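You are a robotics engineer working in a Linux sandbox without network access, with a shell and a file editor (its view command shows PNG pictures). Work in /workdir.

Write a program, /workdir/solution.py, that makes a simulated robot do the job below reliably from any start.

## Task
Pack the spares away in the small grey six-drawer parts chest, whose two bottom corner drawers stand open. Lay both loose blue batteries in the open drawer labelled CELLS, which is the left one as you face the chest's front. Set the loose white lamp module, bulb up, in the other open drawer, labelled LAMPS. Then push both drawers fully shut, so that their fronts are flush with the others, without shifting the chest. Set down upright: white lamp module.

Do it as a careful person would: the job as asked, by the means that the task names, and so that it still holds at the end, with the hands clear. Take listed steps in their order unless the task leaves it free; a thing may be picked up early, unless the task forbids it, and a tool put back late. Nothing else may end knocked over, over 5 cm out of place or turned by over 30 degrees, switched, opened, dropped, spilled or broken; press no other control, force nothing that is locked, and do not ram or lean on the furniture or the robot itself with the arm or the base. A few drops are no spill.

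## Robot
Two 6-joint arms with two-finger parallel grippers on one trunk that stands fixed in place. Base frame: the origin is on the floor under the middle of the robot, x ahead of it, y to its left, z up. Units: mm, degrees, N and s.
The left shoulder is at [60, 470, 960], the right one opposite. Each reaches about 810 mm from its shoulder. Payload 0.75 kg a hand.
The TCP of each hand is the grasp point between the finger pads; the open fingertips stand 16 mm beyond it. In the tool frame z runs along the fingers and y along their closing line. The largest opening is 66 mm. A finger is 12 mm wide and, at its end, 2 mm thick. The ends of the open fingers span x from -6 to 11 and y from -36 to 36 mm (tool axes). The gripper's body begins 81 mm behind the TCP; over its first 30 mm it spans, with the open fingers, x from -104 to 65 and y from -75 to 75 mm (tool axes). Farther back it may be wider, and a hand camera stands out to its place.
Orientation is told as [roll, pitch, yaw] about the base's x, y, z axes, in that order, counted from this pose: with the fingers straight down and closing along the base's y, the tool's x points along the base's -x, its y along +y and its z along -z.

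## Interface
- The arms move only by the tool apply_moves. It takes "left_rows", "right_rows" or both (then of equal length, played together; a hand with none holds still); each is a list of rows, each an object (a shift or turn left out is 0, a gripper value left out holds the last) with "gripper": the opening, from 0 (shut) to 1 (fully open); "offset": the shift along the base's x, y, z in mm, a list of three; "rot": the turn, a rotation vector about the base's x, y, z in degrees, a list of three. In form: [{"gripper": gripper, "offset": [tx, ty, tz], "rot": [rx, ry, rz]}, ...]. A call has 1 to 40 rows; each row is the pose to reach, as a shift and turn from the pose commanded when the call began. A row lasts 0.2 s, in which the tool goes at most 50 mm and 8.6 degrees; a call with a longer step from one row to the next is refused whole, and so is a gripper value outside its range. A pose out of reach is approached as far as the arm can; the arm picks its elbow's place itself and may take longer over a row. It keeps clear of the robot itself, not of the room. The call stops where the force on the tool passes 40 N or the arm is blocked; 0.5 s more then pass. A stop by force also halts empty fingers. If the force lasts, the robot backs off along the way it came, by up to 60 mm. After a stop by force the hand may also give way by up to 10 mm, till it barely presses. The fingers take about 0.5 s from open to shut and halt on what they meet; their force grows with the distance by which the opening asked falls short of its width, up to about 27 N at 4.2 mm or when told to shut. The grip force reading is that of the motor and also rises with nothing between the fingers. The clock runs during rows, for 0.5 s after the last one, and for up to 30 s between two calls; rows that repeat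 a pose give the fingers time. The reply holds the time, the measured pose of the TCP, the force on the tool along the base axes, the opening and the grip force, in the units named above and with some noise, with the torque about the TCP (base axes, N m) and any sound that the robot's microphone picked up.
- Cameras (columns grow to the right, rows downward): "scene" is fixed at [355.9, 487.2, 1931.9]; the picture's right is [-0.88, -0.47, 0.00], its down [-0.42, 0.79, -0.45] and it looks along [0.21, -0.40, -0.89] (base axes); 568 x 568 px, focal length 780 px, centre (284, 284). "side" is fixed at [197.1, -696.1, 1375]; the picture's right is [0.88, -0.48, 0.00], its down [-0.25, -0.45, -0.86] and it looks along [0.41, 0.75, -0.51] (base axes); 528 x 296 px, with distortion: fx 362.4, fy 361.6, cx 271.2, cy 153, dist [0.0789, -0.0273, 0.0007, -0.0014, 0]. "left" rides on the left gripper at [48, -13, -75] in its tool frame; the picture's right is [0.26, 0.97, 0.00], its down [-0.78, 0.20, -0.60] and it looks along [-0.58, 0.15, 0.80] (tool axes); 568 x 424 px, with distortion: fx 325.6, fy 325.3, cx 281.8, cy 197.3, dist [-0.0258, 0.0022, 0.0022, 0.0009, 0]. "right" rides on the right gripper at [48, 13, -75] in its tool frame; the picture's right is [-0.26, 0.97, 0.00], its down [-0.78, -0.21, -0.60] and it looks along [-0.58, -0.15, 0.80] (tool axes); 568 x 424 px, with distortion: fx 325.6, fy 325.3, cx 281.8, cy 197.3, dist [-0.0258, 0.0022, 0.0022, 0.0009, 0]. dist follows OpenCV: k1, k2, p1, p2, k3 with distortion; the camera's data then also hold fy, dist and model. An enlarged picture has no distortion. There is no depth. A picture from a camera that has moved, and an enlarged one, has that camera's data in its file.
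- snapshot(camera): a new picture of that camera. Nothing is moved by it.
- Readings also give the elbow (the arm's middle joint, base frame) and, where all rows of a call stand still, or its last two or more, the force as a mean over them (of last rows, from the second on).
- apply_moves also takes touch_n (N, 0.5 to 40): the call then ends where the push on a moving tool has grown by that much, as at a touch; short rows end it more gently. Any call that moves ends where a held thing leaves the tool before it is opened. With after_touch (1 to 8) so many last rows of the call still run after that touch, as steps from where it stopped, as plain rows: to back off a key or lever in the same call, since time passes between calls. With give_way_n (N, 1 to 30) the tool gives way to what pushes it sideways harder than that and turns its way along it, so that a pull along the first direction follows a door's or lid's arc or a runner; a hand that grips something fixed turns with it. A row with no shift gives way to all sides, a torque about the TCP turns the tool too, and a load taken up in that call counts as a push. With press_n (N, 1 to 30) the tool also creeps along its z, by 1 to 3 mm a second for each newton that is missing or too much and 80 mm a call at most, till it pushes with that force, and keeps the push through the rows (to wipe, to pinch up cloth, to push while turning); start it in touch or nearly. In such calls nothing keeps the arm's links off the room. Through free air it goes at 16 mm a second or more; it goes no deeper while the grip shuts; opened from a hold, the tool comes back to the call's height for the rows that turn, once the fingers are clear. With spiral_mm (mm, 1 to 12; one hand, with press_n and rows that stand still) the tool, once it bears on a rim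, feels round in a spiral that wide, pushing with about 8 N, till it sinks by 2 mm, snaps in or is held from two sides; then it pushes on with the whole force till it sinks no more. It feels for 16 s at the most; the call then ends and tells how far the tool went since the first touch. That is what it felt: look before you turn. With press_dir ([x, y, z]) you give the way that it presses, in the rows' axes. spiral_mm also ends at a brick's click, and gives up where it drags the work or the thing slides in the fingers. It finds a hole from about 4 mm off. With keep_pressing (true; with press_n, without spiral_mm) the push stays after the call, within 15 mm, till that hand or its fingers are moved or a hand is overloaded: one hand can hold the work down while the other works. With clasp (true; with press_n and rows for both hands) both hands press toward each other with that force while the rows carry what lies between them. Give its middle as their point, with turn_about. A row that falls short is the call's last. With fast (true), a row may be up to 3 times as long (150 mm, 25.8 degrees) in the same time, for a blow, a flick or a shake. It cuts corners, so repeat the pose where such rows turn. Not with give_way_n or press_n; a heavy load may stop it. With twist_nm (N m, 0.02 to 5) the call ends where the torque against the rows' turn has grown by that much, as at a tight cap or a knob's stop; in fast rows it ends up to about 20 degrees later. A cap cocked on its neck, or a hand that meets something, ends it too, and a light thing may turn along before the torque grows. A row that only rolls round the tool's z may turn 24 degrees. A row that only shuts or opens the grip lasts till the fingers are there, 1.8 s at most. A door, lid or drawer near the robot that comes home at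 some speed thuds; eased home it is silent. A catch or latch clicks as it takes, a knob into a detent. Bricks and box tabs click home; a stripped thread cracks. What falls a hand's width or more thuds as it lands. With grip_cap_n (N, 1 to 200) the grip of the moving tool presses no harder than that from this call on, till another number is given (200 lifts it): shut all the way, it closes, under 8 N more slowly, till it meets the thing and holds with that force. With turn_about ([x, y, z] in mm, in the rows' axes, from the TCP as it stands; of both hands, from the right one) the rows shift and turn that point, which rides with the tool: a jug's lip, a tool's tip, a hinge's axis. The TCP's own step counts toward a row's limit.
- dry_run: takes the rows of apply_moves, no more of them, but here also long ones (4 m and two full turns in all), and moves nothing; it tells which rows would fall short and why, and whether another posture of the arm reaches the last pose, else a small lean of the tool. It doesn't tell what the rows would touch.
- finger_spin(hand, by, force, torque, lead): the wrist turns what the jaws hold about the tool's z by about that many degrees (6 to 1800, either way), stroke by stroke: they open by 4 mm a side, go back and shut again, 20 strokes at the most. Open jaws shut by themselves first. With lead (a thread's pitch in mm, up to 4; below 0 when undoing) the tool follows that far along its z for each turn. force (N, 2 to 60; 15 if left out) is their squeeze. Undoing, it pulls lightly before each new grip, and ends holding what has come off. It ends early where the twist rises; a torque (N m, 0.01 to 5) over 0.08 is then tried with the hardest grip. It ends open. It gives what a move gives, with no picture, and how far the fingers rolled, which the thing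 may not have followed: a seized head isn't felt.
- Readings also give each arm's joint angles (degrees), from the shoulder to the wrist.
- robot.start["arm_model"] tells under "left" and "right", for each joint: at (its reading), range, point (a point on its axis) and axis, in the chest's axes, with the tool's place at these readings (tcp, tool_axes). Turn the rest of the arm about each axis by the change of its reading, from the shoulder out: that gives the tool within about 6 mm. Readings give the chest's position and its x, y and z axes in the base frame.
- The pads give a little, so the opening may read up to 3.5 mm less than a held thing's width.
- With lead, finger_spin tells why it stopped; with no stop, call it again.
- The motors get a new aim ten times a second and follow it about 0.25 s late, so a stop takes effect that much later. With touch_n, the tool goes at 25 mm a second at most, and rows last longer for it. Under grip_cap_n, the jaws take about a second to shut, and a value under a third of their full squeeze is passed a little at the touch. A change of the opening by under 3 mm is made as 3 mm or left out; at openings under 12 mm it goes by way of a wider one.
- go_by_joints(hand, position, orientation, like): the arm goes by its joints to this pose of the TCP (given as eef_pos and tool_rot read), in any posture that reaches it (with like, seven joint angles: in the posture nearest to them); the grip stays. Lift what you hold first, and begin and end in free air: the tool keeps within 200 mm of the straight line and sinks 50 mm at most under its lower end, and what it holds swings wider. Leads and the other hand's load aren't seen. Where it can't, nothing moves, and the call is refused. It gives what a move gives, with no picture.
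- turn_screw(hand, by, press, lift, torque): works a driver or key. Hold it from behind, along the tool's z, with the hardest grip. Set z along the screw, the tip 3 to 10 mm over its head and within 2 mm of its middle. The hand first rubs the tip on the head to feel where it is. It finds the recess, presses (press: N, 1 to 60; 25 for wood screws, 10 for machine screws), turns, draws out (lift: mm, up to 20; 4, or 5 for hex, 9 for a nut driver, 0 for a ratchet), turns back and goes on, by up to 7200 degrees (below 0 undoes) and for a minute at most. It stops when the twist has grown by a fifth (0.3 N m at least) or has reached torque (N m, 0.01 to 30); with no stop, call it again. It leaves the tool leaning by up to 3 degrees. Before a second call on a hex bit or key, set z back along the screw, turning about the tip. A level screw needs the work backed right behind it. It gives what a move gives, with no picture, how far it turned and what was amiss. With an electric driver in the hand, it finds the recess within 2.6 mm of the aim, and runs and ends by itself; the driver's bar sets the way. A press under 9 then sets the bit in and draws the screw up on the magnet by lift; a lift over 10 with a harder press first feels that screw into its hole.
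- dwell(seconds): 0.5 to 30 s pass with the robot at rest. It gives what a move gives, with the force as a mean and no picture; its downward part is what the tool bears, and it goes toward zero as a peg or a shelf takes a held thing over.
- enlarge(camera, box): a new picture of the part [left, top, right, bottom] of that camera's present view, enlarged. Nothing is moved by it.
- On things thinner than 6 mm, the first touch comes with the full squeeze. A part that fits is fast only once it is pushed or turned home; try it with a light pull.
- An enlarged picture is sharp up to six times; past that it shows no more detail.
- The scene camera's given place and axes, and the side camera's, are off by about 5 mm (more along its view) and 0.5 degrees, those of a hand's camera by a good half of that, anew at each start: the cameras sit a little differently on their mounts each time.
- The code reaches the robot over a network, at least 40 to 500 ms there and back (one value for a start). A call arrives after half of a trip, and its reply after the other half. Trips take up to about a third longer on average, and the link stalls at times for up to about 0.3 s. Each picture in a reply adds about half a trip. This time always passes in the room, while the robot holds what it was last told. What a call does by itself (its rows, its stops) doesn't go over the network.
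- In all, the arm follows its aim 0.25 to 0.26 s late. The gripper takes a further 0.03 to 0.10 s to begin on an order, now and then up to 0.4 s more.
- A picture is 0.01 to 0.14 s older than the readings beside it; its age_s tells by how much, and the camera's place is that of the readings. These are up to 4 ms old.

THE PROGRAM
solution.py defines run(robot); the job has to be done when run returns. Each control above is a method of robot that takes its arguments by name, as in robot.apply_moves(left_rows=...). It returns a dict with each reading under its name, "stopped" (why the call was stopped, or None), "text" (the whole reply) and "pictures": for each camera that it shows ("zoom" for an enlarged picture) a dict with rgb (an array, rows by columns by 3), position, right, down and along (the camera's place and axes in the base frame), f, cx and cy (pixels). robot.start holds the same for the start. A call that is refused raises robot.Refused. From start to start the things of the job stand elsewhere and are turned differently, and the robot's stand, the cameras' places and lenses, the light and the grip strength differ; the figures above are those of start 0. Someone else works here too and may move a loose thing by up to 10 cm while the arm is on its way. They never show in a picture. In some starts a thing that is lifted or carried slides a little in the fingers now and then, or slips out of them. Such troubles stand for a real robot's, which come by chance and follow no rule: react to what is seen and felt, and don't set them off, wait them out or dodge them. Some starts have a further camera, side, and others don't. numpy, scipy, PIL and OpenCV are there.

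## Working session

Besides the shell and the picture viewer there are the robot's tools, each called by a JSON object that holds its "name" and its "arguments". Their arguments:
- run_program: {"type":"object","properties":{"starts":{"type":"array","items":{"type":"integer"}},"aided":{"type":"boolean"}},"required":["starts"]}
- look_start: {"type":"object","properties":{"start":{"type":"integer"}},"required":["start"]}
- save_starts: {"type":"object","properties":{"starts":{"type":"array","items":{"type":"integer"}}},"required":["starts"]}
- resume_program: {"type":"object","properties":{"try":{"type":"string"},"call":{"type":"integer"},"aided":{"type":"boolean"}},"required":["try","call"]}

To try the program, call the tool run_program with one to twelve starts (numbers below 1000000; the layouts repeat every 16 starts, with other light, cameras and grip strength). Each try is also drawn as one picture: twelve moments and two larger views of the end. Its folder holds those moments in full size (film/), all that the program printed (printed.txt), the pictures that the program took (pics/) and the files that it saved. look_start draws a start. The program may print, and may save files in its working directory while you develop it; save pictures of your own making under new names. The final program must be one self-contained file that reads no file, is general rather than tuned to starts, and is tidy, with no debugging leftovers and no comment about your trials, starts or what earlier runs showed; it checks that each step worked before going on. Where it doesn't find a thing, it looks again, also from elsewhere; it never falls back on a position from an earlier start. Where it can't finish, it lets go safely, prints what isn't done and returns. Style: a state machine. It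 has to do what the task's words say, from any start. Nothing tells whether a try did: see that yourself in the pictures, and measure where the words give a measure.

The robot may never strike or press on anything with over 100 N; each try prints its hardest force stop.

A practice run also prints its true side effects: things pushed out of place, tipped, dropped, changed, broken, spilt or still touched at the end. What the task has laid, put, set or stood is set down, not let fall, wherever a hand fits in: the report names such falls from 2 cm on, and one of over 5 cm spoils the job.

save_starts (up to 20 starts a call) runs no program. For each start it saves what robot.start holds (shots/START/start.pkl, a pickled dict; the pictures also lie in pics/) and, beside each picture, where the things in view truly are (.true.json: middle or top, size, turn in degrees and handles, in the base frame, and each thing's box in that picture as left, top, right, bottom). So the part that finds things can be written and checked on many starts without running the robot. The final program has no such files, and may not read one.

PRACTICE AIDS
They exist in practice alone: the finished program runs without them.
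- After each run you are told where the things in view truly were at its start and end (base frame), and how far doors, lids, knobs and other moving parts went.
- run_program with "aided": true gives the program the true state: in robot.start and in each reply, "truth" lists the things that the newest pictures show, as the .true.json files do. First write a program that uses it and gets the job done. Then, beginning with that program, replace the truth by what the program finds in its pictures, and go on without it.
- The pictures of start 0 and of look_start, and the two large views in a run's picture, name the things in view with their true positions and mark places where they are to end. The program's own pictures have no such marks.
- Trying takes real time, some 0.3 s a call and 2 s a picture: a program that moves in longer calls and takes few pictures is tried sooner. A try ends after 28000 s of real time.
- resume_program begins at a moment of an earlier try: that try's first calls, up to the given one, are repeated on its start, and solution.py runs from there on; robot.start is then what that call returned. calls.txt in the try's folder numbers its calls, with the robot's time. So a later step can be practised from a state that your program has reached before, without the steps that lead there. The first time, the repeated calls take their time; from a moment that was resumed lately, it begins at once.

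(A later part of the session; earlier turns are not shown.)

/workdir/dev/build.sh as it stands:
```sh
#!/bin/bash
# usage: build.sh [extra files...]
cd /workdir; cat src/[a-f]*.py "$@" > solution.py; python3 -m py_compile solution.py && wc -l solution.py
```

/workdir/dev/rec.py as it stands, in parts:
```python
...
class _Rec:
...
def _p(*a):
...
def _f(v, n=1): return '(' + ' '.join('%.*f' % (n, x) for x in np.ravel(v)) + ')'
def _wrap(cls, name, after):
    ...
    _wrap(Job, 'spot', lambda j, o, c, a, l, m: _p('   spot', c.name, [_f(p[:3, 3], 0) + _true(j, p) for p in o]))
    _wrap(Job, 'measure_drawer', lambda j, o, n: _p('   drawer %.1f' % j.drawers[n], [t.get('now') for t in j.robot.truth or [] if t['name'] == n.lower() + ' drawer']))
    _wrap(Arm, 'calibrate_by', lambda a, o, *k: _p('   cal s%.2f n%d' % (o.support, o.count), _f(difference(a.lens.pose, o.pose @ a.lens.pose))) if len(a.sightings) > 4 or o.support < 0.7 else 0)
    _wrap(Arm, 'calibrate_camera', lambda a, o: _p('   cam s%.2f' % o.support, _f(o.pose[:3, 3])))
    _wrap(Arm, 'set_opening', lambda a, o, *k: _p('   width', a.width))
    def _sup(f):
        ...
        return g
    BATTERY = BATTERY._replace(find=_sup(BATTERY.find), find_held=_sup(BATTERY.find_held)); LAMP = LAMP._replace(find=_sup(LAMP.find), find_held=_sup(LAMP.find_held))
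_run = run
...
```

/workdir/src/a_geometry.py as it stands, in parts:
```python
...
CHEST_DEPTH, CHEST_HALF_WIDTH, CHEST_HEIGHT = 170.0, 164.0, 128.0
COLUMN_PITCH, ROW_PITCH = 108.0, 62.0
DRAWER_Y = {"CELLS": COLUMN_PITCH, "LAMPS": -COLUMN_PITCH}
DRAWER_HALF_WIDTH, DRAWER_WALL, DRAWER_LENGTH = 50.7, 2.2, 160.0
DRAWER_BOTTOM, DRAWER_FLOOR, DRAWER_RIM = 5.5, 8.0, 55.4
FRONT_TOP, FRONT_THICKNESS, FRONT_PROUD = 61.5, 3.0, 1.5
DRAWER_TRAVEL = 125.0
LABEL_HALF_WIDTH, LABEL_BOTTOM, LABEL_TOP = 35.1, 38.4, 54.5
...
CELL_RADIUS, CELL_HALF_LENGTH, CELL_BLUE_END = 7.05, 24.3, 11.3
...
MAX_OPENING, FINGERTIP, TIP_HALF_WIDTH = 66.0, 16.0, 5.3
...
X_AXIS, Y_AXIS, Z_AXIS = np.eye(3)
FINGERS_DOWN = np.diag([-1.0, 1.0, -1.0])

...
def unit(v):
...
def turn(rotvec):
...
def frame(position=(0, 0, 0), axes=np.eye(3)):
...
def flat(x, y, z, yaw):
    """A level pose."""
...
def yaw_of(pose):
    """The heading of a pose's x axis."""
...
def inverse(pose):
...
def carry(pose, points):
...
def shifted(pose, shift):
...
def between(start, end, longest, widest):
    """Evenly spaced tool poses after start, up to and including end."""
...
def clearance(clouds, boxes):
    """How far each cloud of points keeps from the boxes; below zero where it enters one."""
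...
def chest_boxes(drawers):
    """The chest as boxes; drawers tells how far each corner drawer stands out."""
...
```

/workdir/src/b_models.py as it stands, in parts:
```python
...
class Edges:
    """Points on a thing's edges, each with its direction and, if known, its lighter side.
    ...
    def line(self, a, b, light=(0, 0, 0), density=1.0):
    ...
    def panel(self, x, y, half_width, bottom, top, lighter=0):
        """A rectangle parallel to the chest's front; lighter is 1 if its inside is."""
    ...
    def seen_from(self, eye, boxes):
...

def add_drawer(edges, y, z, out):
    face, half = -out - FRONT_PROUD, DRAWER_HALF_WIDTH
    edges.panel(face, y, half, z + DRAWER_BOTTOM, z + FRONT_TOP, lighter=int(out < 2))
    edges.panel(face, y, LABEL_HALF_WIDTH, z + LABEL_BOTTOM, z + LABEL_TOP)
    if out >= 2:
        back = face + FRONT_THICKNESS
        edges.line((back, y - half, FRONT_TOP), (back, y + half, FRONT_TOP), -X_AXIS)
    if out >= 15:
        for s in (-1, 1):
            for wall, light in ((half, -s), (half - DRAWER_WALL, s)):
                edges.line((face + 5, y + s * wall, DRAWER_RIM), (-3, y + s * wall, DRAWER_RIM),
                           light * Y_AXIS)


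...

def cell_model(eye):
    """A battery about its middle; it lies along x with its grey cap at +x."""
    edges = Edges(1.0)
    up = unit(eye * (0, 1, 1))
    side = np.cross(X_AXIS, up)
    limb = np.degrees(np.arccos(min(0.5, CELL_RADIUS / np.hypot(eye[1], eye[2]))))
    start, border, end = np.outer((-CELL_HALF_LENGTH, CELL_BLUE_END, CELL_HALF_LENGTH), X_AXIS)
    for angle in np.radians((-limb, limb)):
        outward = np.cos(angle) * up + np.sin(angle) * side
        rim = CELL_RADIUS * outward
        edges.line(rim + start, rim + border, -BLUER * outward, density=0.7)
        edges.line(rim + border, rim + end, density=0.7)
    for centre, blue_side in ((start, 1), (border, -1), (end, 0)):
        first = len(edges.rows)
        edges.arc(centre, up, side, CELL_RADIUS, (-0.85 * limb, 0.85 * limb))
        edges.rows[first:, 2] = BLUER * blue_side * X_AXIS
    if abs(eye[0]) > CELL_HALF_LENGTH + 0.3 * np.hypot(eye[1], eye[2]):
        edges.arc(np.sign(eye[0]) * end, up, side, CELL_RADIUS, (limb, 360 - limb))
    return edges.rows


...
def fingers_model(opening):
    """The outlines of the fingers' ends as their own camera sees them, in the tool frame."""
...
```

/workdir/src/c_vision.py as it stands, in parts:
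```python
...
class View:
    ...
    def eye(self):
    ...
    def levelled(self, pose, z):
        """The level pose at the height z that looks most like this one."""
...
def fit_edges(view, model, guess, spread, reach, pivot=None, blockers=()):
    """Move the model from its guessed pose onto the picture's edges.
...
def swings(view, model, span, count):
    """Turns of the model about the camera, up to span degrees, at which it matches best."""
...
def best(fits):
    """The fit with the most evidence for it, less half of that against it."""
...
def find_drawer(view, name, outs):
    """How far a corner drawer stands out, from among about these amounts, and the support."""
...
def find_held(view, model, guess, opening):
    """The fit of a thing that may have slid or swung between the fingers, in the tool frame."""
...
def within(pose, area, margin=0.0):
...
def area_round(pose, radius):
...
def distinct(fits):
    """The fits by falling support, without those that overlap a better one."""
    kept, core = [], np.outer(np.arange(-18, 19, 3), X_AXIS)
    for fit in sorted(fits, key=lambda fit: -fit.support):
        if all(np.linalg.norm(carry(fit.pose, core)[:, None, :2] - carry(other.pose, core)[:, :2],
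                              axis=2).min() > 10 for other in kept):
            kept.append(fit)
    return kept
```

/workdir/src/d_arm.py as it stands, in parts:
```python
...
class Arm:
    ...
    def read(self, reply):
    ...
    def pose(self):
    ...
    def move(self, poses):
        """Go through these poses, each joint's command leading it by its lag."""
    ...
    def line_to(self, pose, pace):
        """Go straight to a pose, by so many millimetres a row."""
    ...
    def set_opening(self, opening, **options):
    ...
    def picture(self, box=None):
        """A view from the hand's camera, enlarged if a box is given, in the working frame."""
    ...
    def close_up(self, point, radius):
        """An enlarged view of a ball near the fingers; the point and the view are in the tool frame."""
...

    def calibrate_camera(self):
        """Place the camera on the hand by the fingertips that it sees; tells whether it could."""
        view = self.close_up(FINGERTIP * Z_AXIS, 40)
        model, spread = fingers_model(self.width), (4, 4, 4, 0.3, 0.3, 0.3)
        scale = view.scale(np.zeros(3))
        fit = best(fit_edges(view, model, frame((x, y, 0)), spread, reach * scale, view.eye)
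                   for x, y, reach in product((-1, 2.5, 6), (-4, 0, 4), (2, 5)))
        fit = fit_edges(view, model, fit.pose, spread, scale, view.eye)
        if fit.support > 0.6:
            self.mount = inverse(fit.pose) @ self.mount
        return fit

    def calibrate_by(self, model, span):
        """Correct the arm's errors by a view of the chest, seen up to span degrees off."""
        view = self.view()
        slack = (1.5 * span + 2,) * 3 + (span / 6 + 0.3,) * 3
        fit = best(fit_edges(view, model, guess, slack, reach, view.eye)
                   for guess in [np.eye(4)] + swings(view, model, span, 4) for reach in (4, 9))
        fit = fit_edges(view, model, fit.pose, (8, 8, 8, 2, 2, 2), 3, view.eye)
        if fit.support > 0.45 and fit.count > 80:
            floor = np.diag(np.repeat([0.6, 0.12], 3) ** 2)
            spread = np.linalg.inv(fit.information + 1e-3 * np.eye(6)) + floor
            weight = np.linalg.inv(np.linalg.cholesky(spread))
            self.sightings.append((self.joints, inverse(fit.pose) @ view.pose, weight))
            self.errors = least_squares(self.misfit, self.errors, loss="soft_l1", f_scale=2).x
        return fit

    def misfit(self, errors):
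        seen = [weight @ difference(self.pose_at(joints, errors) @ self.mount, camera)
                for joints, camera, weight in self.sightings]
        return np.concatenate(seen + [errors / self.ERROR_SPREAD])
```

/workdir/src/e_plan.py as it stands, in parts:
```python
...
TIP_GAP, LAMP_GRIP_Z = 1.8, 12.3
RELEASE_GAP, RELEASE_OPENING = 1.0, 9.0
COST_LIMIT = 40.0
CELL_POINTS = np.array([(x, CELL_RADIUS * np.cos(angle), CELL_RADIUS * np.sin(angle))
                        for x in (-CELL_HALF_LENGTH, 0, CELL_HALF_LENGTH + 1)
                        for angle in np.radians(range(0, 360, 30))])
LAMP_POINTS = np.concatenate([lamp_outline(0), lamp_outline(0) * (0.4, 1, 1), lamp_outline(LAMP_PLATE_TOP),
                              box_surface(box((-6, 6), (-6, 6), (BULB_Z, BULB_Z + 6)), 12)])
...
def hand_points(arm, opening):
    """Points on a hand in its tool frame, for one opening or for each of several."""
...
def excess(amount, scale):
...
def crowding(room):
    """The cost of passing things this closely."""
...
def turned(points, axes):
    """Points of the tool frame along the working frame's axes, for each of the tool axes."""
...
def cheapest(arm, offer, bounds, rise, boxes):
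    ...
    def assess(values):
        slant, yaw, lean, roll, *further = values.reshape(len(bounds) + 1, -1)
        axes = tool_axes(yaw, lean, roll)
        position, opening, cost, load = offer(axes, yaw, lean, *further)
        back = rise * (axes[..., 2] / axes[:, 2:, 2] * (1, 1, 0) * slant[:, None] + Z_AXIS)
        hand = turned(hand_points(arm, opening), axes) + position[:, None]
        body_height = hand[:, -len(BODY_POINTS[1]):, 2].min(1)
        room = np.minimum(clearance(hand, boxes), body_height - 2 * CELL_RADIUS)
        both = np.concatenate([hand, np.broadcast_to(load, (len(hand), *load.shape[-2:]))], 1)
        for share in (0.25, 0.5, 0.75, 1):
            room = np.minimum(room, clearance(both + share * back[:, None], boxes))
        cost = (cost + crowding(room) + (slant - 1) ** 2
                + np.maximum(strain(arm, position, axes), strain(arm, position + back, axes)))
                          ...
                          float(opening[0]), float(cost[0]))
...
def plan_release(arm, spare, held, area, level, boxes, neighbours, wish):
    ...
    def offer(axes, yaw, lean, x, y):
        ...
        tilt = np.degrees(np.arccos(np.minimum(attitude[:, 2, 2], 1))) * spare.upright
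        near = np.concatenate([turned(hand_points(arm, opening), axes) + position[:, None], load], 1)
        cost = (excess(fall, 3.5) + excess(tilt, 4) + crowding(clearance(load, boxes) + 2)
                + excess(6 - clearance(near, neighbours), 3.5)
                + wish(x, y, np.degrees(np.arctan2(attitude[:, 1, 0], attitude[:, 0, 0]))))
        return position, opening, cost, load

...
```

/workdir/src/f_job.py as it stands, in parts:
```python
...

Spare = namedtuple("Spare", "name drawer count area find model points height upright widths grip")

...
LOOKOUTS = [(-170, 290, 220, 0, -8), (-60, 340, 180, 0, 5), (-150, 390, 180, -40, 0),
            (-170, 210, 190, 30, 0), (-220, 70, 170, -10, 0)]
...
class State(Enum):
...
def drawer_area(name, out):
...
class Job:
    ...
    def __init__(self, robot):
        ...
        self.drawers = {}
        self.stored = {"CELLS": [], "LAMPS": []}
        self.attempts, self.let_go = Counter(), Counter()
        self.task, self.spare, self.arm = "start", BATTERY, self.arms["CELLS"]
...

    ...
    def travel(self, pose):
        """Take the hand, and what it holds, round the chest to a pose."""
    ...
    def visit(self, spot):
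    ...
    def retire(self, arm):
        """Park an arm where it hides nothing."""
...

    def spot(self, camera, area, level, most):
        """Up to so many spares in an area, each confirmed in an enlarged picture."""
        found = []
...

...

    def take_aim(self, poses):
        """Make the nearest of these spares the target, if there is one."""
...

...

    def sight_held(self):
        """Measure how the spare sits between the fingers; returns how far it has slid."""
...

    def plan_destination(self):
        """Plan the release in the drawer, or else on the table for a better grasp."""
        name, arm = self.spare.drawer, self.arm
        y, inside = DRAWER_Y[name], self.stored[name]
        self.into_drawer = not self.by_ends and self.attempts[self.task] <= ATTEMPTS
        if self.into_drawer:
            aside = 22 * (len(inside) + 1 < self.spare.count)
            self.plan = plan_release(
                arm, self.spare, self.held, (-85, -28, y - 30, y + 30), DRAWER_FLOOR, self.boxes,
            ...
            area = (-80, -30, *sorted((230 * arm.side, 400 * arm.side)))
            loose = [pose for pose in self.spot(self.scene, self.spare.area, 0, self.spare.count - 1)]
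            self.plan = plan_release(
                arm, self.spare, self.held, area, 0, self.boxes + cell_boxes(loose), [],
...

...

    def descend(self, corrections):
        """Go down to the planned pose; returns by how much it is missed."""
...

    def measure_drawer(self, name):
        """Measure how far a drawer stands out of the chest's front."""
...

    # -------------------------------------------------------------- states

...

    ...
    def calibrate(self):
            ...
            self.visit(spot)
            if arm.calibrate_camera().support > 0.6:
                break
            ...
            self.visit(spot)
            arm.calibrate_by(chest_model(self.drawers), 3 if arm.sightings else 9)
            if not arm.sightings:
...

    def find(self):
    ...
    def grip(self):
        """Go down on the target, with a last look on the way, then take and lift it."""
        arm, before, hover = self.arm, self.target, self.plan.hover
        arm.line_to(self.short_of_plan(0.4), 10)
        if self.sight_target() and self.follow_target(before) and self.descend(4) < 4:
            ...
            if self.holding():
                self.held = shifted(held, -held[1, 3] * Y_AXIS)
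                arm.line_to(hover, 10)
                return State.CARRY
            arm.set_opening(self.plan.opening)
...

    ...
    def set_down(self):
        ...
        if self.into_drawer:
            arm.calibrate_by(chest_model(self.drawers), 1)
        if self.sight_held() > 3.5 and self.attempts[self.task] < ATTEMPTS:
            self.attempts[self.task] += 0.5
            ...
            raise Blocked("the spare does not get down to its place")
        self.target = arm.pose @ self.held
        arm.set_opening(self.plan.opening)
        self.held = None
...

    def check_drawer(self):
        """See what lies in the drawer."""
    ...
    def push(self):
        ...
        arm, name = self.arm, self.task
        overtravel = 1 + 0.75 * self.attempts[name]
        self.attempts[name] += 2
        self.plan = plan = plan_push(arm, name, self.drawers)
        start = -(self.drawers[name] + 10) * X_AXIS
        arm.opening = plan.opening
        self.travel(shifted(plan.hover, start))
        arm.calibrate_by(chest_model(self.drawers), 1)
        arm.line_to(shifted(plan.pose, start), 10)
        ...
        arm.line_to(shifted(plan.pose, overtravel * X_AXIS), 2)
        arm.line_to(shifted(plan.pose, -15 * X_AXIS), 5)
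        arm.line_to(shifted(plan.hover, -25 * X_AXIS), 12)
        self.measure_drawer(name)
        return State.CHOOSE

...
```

```bash
cd /workdir; python3 - <<'E'
def sub(p,pairs):
    s=open(p).read()
    for a,b in pairs:
        if isinstance(a,tuple):
            i=s.index(a[0]); j=s.index(a[1],i); s=s[:i]+b+s[j:]
        else:
            assert a in s,a; s=s.replace(a,b)
    open(p,'w').write(s)
open('dev/sub.py','w').write('''def sub(p,pairs):
    p='/workdir/src/'+p; s=open(p).read()
    for a,b in pairs:
        if isinstance(a,tuple):
            i=s.index(a[0]); j=s.index(a[1],i) if a[1] else len(s); s=s[:i]+b+s[j:]
        else:
            assert a in s,a; s=s.replace(a,b)
    open(p,'w').write(s)
''')
sub('src/b_models.py',[(('def add_drawer(','def cell_model('),'''def add_front(edges, y, z, out):
    face, half = -out - FRONT_PROUD, DRAWER_HALF_WIDTH
    edges.panel(face, y, half, z + DRAWER_BOTTOM, z + FRONT_TOP, lighter=int(out < 2))
    edges.panel(face, y, LABEL_HALF_WIDTH, z + LABEL_BOTTOM, z + LABEL_TOP)
    if out >= 2:
        back = face + FRONT_THICKNESS
        edges.line((back, y - half, FRONT_TOP), (back, y + half, FRONT_TOP), -X_AXIS)


def add_rims(edges, y, out):
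    if out >= 20:
        for s, (wall, light) in product((-1, 1), ((0, -1), (DRAWER_WALL, 1))):
            side = y + s * (DRAWER_HALF_WIDTH - wall)
            edges.line((8 - out, side, DRAWER_RIM), (-3, side, DRAWER_RIM), s * light * Y_AXIS)


def chest_model(drawers, unsure=None):
    """The chest with its corner drawers this far out, less the front of the unsure one."""
    edges = Edges(5.0)
    half, top = CHEST_HALF_WIDTH, CHEST_HEIGHT
    for x in (0, CHEST_DEPTH):
        edges.line((x, -half, top), (x, half, top))
    for y in (-half, half):
        edges.line((0, y, top), (CHEST_DEPTH, y, top))
        for x in (0, CHEST_DEPTH):
            edges.line((x, y, 0), (x, y, top))
    add_front(edges, 0, 0, 0)
    for k in (-1, 0, 1):
        add_front(edges, k * COLUMN_PITCH, ROW_PITCH, 0)
    for name, out in drawers.items():
        add_rims(edges, DRAWER_Y[name], out)
        if name != unsure:
            add_front(edges, DRAWER_Y[name], 0, out)
    boxes = chest_boxes(drawers)
    return lambda eye: edges.seen_from(eye, boxes)


def drawer_model(name, out):
    edges = Edges(3.0)
    add_front(edges, DRAWER_Y[name], 0, out)
    boxes = chest_boxes({name: out})
    return lambda eye: edges.seen_from(eye, boxes)


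''')])
sub('src/d_arm.py',[(('    def calibrate_camera(','    def misfit('),'''    def calibrate_camera(self):
        """Place the camera on the hand by the fingertips that it sees; tells whether it could."""
        view = self.close_up(FINGERTIP * Z_AXIS, 40)
        model, spread = fingers_model(self.width), (4, 4, 4, 0.3, 0.3, 0.3)
        scale = view.scale(np.zeros(3))
        fit = best(fit_edges(view, model, frame((x, y, 0)), spread, reach * scale, view.eye)
                   for x, y, reach in product((-1, 2.5, 6), (-4, 0, 4), (2, 5)))
        fit = fit_edges(view, model, fit.pose, spread, scale, view.eye)
        if fit.support < 0.6:
            return False
        self.mount = inverse(fit.pose) @ self.mount
        return True

    def calibrate_by(self, view, model, span):
        """Correct the arm's errors and the view's pose by the chest, seen up to span degrees off.

        Tells whether the chest was seen.
        """
        slack = (1.5 * span + 2,) * 3 + (span / 6 + 0.3,) * 3
        fit = best(fit_edges(view, model, guess, slack, reach, view.eye)
                   for guess in [np.eye(4)] + swings(view, model, span, 4) for reach in (4, 9))
        fit = fit_edges(view, model, fit.pose, (8, 8, 8, 2, 2, 2), 3, view.eye)
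        if fit.support < 0.45 or fit.count < 60:
            return False
        floor = np.diag(np.repeat([0.6, 0.12], 3) ** 2)
        spread = np.linalg.inv(fit.information + 1e-3 * np.eye(6)) + floor
        view.pose = inverse(fit.pose) @ view.pose
        self.sightings.append((self.joints, view.pose, np.linalg.inv(np.linalg.cholesky(spread))))
        self.errors = least_squares(self.misfit, self.errors, loss="soft_l1", f_scale=2).x
        return True

''')])
sub('src/e_plan.py',[("RELEASE_GAP, RELEASE_OPENING = 1.0, 9.0","RELEASE_GAP, RELEASE_OPENING = 2.0, 9.0"),
("""        near = np.concatenate([turned(hand_points(arm, opening), axes) + position[:, None], load], 1)
        cost = (excess(fall, 3.5) + excess(tilt, 4) + crowding(clearance(load, boxes) + 2)
                + excess(6 - clearance(near, neighbours), 3.5)
""","""        hand = turned(hand_points(arm, opening), axes) + position[:, None]
        core = turned(carry(held, CORE), axes) + position[:, None]
        gap = np.minimum(clearance(hand, neighbours), clearance(core, neighbours) - CELL_RADIUS)
        cost = (excess(fall, 3.5) + excess(tilt, 4) + crowding(clearance(load, boxes) + 2)
                + excess(6 - gap, 3.5) + excess(-gap, 2)
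""")])
sub('src/c_vision.py',[("""    kept, core = [], np.outer(np.arange(-18, 19, 3), X_AXIS)
""","""    kept = []
"""),("carry(fit.pose, core)[:, None, :2] - carry(other.pose, core)[:, :2]","carry(fit.pose, CORE)[:, None, :2] - carry(other.pose, CORE)[:, :2]")])
sub('src/a_geometry.py',[("FINGERS_DOWN = np.diag","CORE = np.outer(np.arange(-18, 19, 3), X_AXIS)  # points along the middle of a spare\nFINGERS_DOWN = np.diag")])
sub('src/f_job.py',[
(('Spare = namedtuple','FLUSH ='),'''Spare = namedtuple("Spare", "name drawer count area find model sure points height upright widths grip")

BATTERY = Spare("battery", "CELLS", 2, (-150, 250, -50, 540), find_cells, cell_model, 0.5,
                CELL_POINTS, CELL_RADIUS, False, (8, 56), 200)
LAMP = Spare("lamp module", "LAMPS", 1, (-150, 165, -520, -150), find_lamps, lamp_model, 0.6,
             LAMP_POINTS, 0.0, True, (6, 25), 14)

HINT = 0.35
'''),
("""        self.stored = {"CELLS": [], "LAMPS": []}
""","""        self.placed, self.stored = {"CELLS": [], "LAMPS": []}, {"CELLS": [], "LAMPS": []}
"""),
(('    def spot(self','    def take_aim('),'''    def spares_in(self, view, area, level, least):
        """Fits of the spares that a view shows in an area, on the table or on a drawer's floor."""
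        areas = [drawer_area(name, out) for name, out in self.drawers.items()]
        return [fit for fit in self.spare.find(view, area, level, self.boxes) if fit.support > least
                and any(within(fit.pose, inside) for inside in areas) == (level > 0)]

    def spot(self, camera, area, level, most):
        """Up to so many spares in an area, each confirmed in an enlarged picture."""
        found = []
        for rough in self.spares_in(camera.view(), area, level, HINT):
            if len(found) < most:
                view = camera.view(rough.pose[:3, 3], 55)
                fits = self.spares_in(view, area_round(rough.pose, 20), level, self.spare.sure)
                found = distinct(found + [fit._replace(pose=view.levelled(fit.pose, level + self.spare.height))
                                          for fit in fits])
        return [fit.pose for fit in found]

    def searches(self):
        """The spares seen on the table, from one viewpoint after another."""
        area, missing = self.spare.area, self.spare.count - len(self.stored[self.spare.drawer])
        yield self.spot(self.scene, area, 0, missing)
        self.arm.opening = MAX_OPENING
        for lookout in LOOKOUTS:
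            self.visit(lookout)
            yield self.spot(self.arm, area, 0, missing)
        self.retire(self.arm)
        for x, y in product(np.arange(area[0] + 70, area[1], 140), np.arange(area[2] + 70, area[3], 140)):
            view, tile = self.scene.view((x, y, 0), 130), area_round(flat(x, y, 0, 0), 70)
            yield [view.levelled(fit.pose, self.spare.height)
                   for fit in self.spares_in(view, tile, 0, self.spare.sure)]

    def sight_target(self):
        """See the target again with the hand's camera; tells whether it is still there."""
        view = self.arm.view(self.target[:3, 3], 65)
        fits = self.spares_in(view, area_round(self.target, 45), 0, self.spare.sure - 0.05)
        return self.take_aim([fit.pose for fit in fits])

'''),
(('    def sight_held(','    def plan_destination('),'''    def seated(self, held):
        """Where shutting the fingers puts a spare that lay like this between them."""
        held, axis = shifted(held, -held[1, 3] * Y_AXIS), held[:3, 0]
        if self.spare is LAMP:
            return held
        square = np.sign(axis[1]) * Y_AXIS if self.by_ends else unit(axis * (1, 0, 1))
        return frame(held[:3, 3], turn(np.degrees(np.cross(axis, square))) @ held[:3, :3])

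    def sight_held(self):
        """Measure how the spare sits between the fingers; returns how far it has slid."""
        before = carry(self.held, self.spare.points)
        fit = find_held(self.arm.close_up(self.held[:3, 3], 50), self.spare.model, self.held, self.arm.width)
        if fit.support > 0.55:
            self.held = fit.pose
        return np.linalg.norm(carry(self.held, self.spare.points) - before, axis=1).max()

'''),
("""        y, inside = DRAWER_Y[name], self.stored[name]
""","""        y, inside = DRAWER_Y[name], max(self.stored[name], self.placed[name], key=len)
"""),
("""            loose = [pose for pose in self.spot(self.scene, self.spare.area, 0, self.spare.count - 1)]
""","""            loose = self.spot(self.scene, self.spare.area, 0, self.spare.count) if self.spare is BATTERY else []
"""),
(('    def measure_drawer(','    # -------------------------------------------------------------- states'),'''    def survey(self, least, most):
        """Correct the arm by the chest, and measure the drawer at hand; tells whether it could."""
        name, view = self.spare.drawer, self.arm.view()
        if not self.arm.calibrate_by(view, chest_model({**self.drawers, name: least}, name), 1):
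            return False
        out, support = find_drawer(view, name, np.arange(least, min(most, DRAWER_TRAVEL) + 1, 1.5))
        if support > 0.5:
            self.drawers[name] = out
        return support > 0.5

    def survey_open_drawer(self):
        return self.survey(max(self.drawers[self.spare.drawer] - 20, 0), DRAWER_TRAVEL)

'''),
("            if arm.calibrate_camera().support > 0.6:","            if arm.calibrate_camera():"),
("            arm.calibrate_by(chest_model(self.drawers), 3 if arm.sightings else 9)","            arm.calibrate_by(arm.view(), chest_model(self.drawers), 3 if arm.sightings else 9)"),
("                self.held = shifted(held, -held[1, 3] * Y_AXIS)","                self.held = self.seated(held)"),
("""        if self.into_drawer:
            arm.calibrate_by(chest_model(self.drawers), 1)
""","""        if self.into_drawer:
            self.survey_open_drawer()
"""),
("self.sight_held() > 3.5","self.sight_held() > 4.5"),
(("        self.target = arm.pose @ self.held\n","    def check_drawer("),'''        laid = arm.pose @ self.held
        arm.set_opening(self.plan.opening)
        self.held = None
        if self.into_drawer:
            self.placed[self.spare.drawer].append(laid)
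            self.let_go[self.spare.drawer] += 1
        self.draw_back()
        self.target = flat(*laid[:2, 3], self.spare.height, yaw_of(laid))
        return State.CHECK_DRAWER if self.into_drawer else State.AIM

'''),
("    def descend(self","""    def draw_back(self):
        \"\"\"Rise a little, then go back to the planned hover.\"\"\"
        risen = shifted(self.arm.pose, 7 * Z_AXIS)
        self.arm.move(between(self.arm.pose, risen, 2.5, 1) + between(risen, self.plan.hover, 9, 2))

    def descend(self"""),
("""                arm.line_to(hover, 10)
                return State.CARRY""","""                self.draw_back()
                return State.CARRY"""),
("""        arm.line_to(hover, 10)
        return State.AIM""","""        self.draw_back()
        return State.AIM"""),
("        arm, before, hover = self.arm, self.target, self.plan.hover\n","        arm, before = self.arm, self.target\n"),
("        overtravel = 1 + 0.75 * self.attempts[name]","        overtravel = 1.5 + 0.6 * self.attempts[name]"),
("""        arm.calibrate_by(chest_model(self.drawers), 1)
        arm.line_to(shifted(plan.pose, start), 10)""","""        self.survey_open_drawer()
        start = -(self.drawers[name] + 10) * X_AXIS
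        arm.line_to(shifted(plan.pose, start), 10)"""),
("""        start = -(self.drawers[name] + 10) * X_AXIS
        arm.opening = plan.opening
        self.travel(shifted(plan.hover, start))
""","""        arm.opening = plan.opening
        self.travel(shifted(plan.hover, -(self.drawers[name] + 10) * X_AXIS))
"""),
("""        arm.line_to(shifted(plan.pose, -15 * X_AXIS), 5)
""","""        arm.line_to(shifted(plan.pose, (-18, 0, 4)), 5)
"""),
("        self.measure_drawer(name)\n","        self.survey(0, self.drawers[name] + 3)\n"),
])
s=open('dev/rec.py').read()
a=s.index("    _wrap(Job, 'measure_drawer'"); b=s.index("    _wrap(Arm, 'set_opening'")
s=s[:a]+'''    _wrap(Job, 'survey', lambda j, o, *k: _p('   survey', o, '%.1f' % j.drawers[j.spare.drawer], [t.get('now') for t in j.robot.truth or [] if t['name'] == j.spare.drawer.lower() + ' drawer']))
    _wrap(Arm, 'calibrate_by', lambda a, o, *k: 0 if o else _p('   CAL FAILED'))
    _wrap(Arm, 'calibrate_camera', lambda a, o: _p('   cam', o, _f(a.mount[:3, 3])))
    _wrap(Job, 'draw_back', lambda j, o: _p('   back', _f(j.arm.pose[:3, 3] - j.plan.hover[:3, 3])))
'''+s[b:]
s=s.replace("    BATTERY = BATTERY._replace(find=_sup(BATTERY.find), find_held=_sup(BATTERY.find_held)); LAMP = LAMP._replace(find=_sup(LAMP.find), find_held=_sup(LAMP.find_held))","    BATTERY = BATTERY._replace(find=_sup(BATTERY.find)); LAMP = LAMP._replace(find=_sup(LAMP.find)); find_held = _sup(find_held)")
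open('dev/rec.py','w').write(s)
E
dev/build.sh dev/rec.py; cat dev/t_plan.py; python3 -m pyflakes solution.py 2>&1 | head
```

```text
1713 solution.py
exec(open('/workdir/dev/lib.py').read())
class FakeRobot: pass
def fake(i):
    r=FakeRobot(); r.start=pickle.load(open(f'/workdir/shots/{i}/start.pkl','rb')); O,th=truth(i)
    job=Job(r); job.drawers={n:120 for n in DRAWER_Y}
    for a in job.arms.values(): a.base=frame(-O)
    return job,O,th
def desc(arm,p):
    c=coordinates(p.pose); d=np.linalg.norm(carry(p.pose,(0,0,-200))-arm.shoulder); tip=carry(p.pose,(0,0,16))
    return 'c%.1f tip(%.0f %.0f %.0f) y%.0f l%.0f r%.0f d%.0f o%.0f'%(p.cost,*tip,*c[3:],d,p.opening)
if __name__=='__main__':
  for i in map(int,sys.argv[1:]):
    job,O,th=fake(i); t0=time.time()
    for t in th:
        if t['name'] not in('battery','lamp module'): continue
        c=np.array(t['centre'])-O
        if c[0]>200: continue
        job.spare=BATTERY if t['name']=='battery' else LAMP; job.arm=arm=job.arms[job.spare.drawer]
        job.target=flat(c[0],c[1],job.spare.height,t['yaw']); job.plan_grasp(); g=job.plan
        s=f"{i} {t['name'][:3]} {c[:2].astype(int)} {t['yaw']:.0f}: {'END' if job.by_ends else ''} {desc(arm,g)} sk{wrap(coordinates(g.pose)[3]-t['yaw'],180):.0f}"
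        T=job.target
        if job.spare is BATTERY and not job.by_ends: T=flat(*T[:3,3],coordinates(g.pose)[3])
        job.held=inverse(g.pose)@T; arm.width=48 if job.by_ends else 12; job.spot=lambda *a:[]
        job.plan_destination(); P=job.plan; s+=' -> '+desc(arm,P); 
        W=P.pose@job.held; s+=' yaw%.0f z%.1f'%(wrap(yaw_of(W),180),W[2,3]-job.spare.height)
        if job.into_drawer and job.spare is BATTERY: job.stored['CELLS'].append(flat(*W[:2,3],15,yaw_of(W)))
        print(s)
    for n in ('LAMPS','CELLS'):
        if i in (0,3,6,9): print('   push',desc(job.arms[n],plan_push(job.arms[n],n,job.drawers)))
  print(time.time()-t0)
python3.13: No module named pyflakes
```

```bash
cd /workdir/dev; python3 - <<'E'
from sub import sub
sub('f_job.py',[("        return np.linalg.norm(carry(self.held, self.spare.points) - before, axis=1).max()","        return np.linalg.norm(before[:, None] - carry(self.held, self.spare.points), axis=2).min(1).max()")])
E
./build.sh dev/rec.py; python3 t_plan.py 9 15 0 10 6 14
```

```text
1713 solution.py
9 bat [-37 324] -37:  c0.1 tip(-36 323 5) y-38 l32 r-0 d488 o27 sk-1 -> c2.8 tip(-47 88 17) y-7 l36 r-17 d562 o21 yaw-6 z11.8
9 bat [-103  254] 54:  c1.0 tip(-102 255 5) y46 l34 r-1 d539 o30 sk-8 -> c12.1 tip(-42 112 15) y6 l34 r-7 d587 o21 yaw6 z10.0
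9 lam [ -81 -271] -173:  c0.0 tip(-78 -270 14) y17 l23 r0 d457 o32 sk10 -> c0.3 tip(-52 -97 25) y28 l24 r-0 d549 o21 yaw18 z10.5
   push c0.1 tip(-6 -108 26) y1 l42 r0 d542 o40
   push c2.4 tip(-10 108 26) y-14 l51 r0 d562 o40
15 bat [-59 186] 73:  c3.8 tip(-59 185 6) y-87 l41 r1 d560 o36 sk20 -> c2.7 tip(-47 87 18) y-8 l36 r-18 d563 o21 yaw-10 z12.1
15 bat [-97 317] 119:  c0.2 tip(-96 316 5) y-60 l34 r-0 d451 o28 sk1 -> c9.4 tip(-42 111 16) y5 l36 r-9 d578 o21 yaw5 z11.0
15 lam [  32 -237] 122:  c3.4 tip(35 -236 15) y17 l26 r0 d562 o32 sk75 -> c0.1 tip(-55 -106 25) y8 l26 r-0 d542 o21 yaw-67 z10.1
0 bat [ 39 248] 6:  c1.1 tip(40 248 5) y-2 l38 r-1 d547 o30 sk-8 -> c0.6 tip(-47 87 17) y-12 l33 r-14 d546 o21 yaw-13 z12.0
0 bat [ 86 300] 65: END c1.3 tip(87 299 5) y-25 l43 r-0 d560 o66 sk90 -> c0.5 tip(-69 400 7) y68 l5 r-0 d529 o57 yaw-21 z2.0
0 lam [ -60 -324] -154:  c0.0 tip(-57 -322 15) y33 l29 r0 d461 o32 sk7 -> c1.4 tip(-47 -97 26) y20 l30 r1 d559 o21 yaw13 z10.9
   push c0.6 tip(-9 -108 26) y10 l47 r0 d546 o40
   push c0.6 tip(-9 108 26) y-10 l47 r0 d547 o40
10 bat [-11 313] -155:  c0.2 tip(-10 314 4) y24 l28 r0 d532 o27 sk-1 -> c0.5 tip(-48 88 16) y-11 l31 r-13 d549 o21 yaw-10 z11.1
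10 bat [ 50 368] 104:  c5.0 tip(51 368 6) y-55 l41 r1 d561 o37 sk21 -> c4.0 tip(-39 115 18) y11 l34 r-8 d562 o21 yaw11 z12.9
10 lam [ -26 -328] 113:  c0.4 tip(-24 -330 15) y-39 l28 r0 d535 o32 sk28 -> c1.5 tip(-50 -100 26) y16 l29 r1 d561 o21 yaw-12 z10.8
6 bat [-87 285] 169:  c0.1 tip(-86 285 4) y-10 l24 r0 d435 o27 sk1 -> c0.4 tip(-54 87 16) y-10 l28 r-16 d543 o21 yaw-9 z11.5
6 bat [  6 347] -12:  c0.0 tip(7 347 4) y-12 l27 r-0 d483 o27 sk-0 -> c3.7 tip(-44 111 17) y6 l33 r-6 d556 o21 yaw6 z12.3
6 lam [ -49 -212] 108:  c0.6 tip(-50 -208 14) y99 l18 r0 d530 o32 sk-9 -> c0.0 tip(-51 -98 24) y33 l18 r-0 d528 o21 yaw42 z10.0
   push c0.1 tip(-6 -108 26) y1 l42 r0 d502 o40
   push c0.5 tip(-9 108 26) y-10 l45 r0 d545 o40
14 bat [-20 224] -96:  c0.8 tip(-20 223 4) y-90 l23 r1 d547 o30 sk6 -> c0.1 tip(-53 88 15) y-12 l22 r-13 d532 o21 yaw-13 z10.5
14 bat [126 234] 4:  c7.1 tip(126 234 6) y-14 l42 r-2 d568 o35 sk-18 -> c2.0 tip(-41 117 20) y14 l32 r-3 d540 o21 yaw14 z14.2
14 lam [-103 -322] 142:  c0.2 tip(-100 -323 14) y-15 l21 r0 d410 o32 sk23 -> c0.1 tip(-53 -97 24) y35 l21 r0 d544 o21 yaw12 z10.1
2.8364219665527344
```

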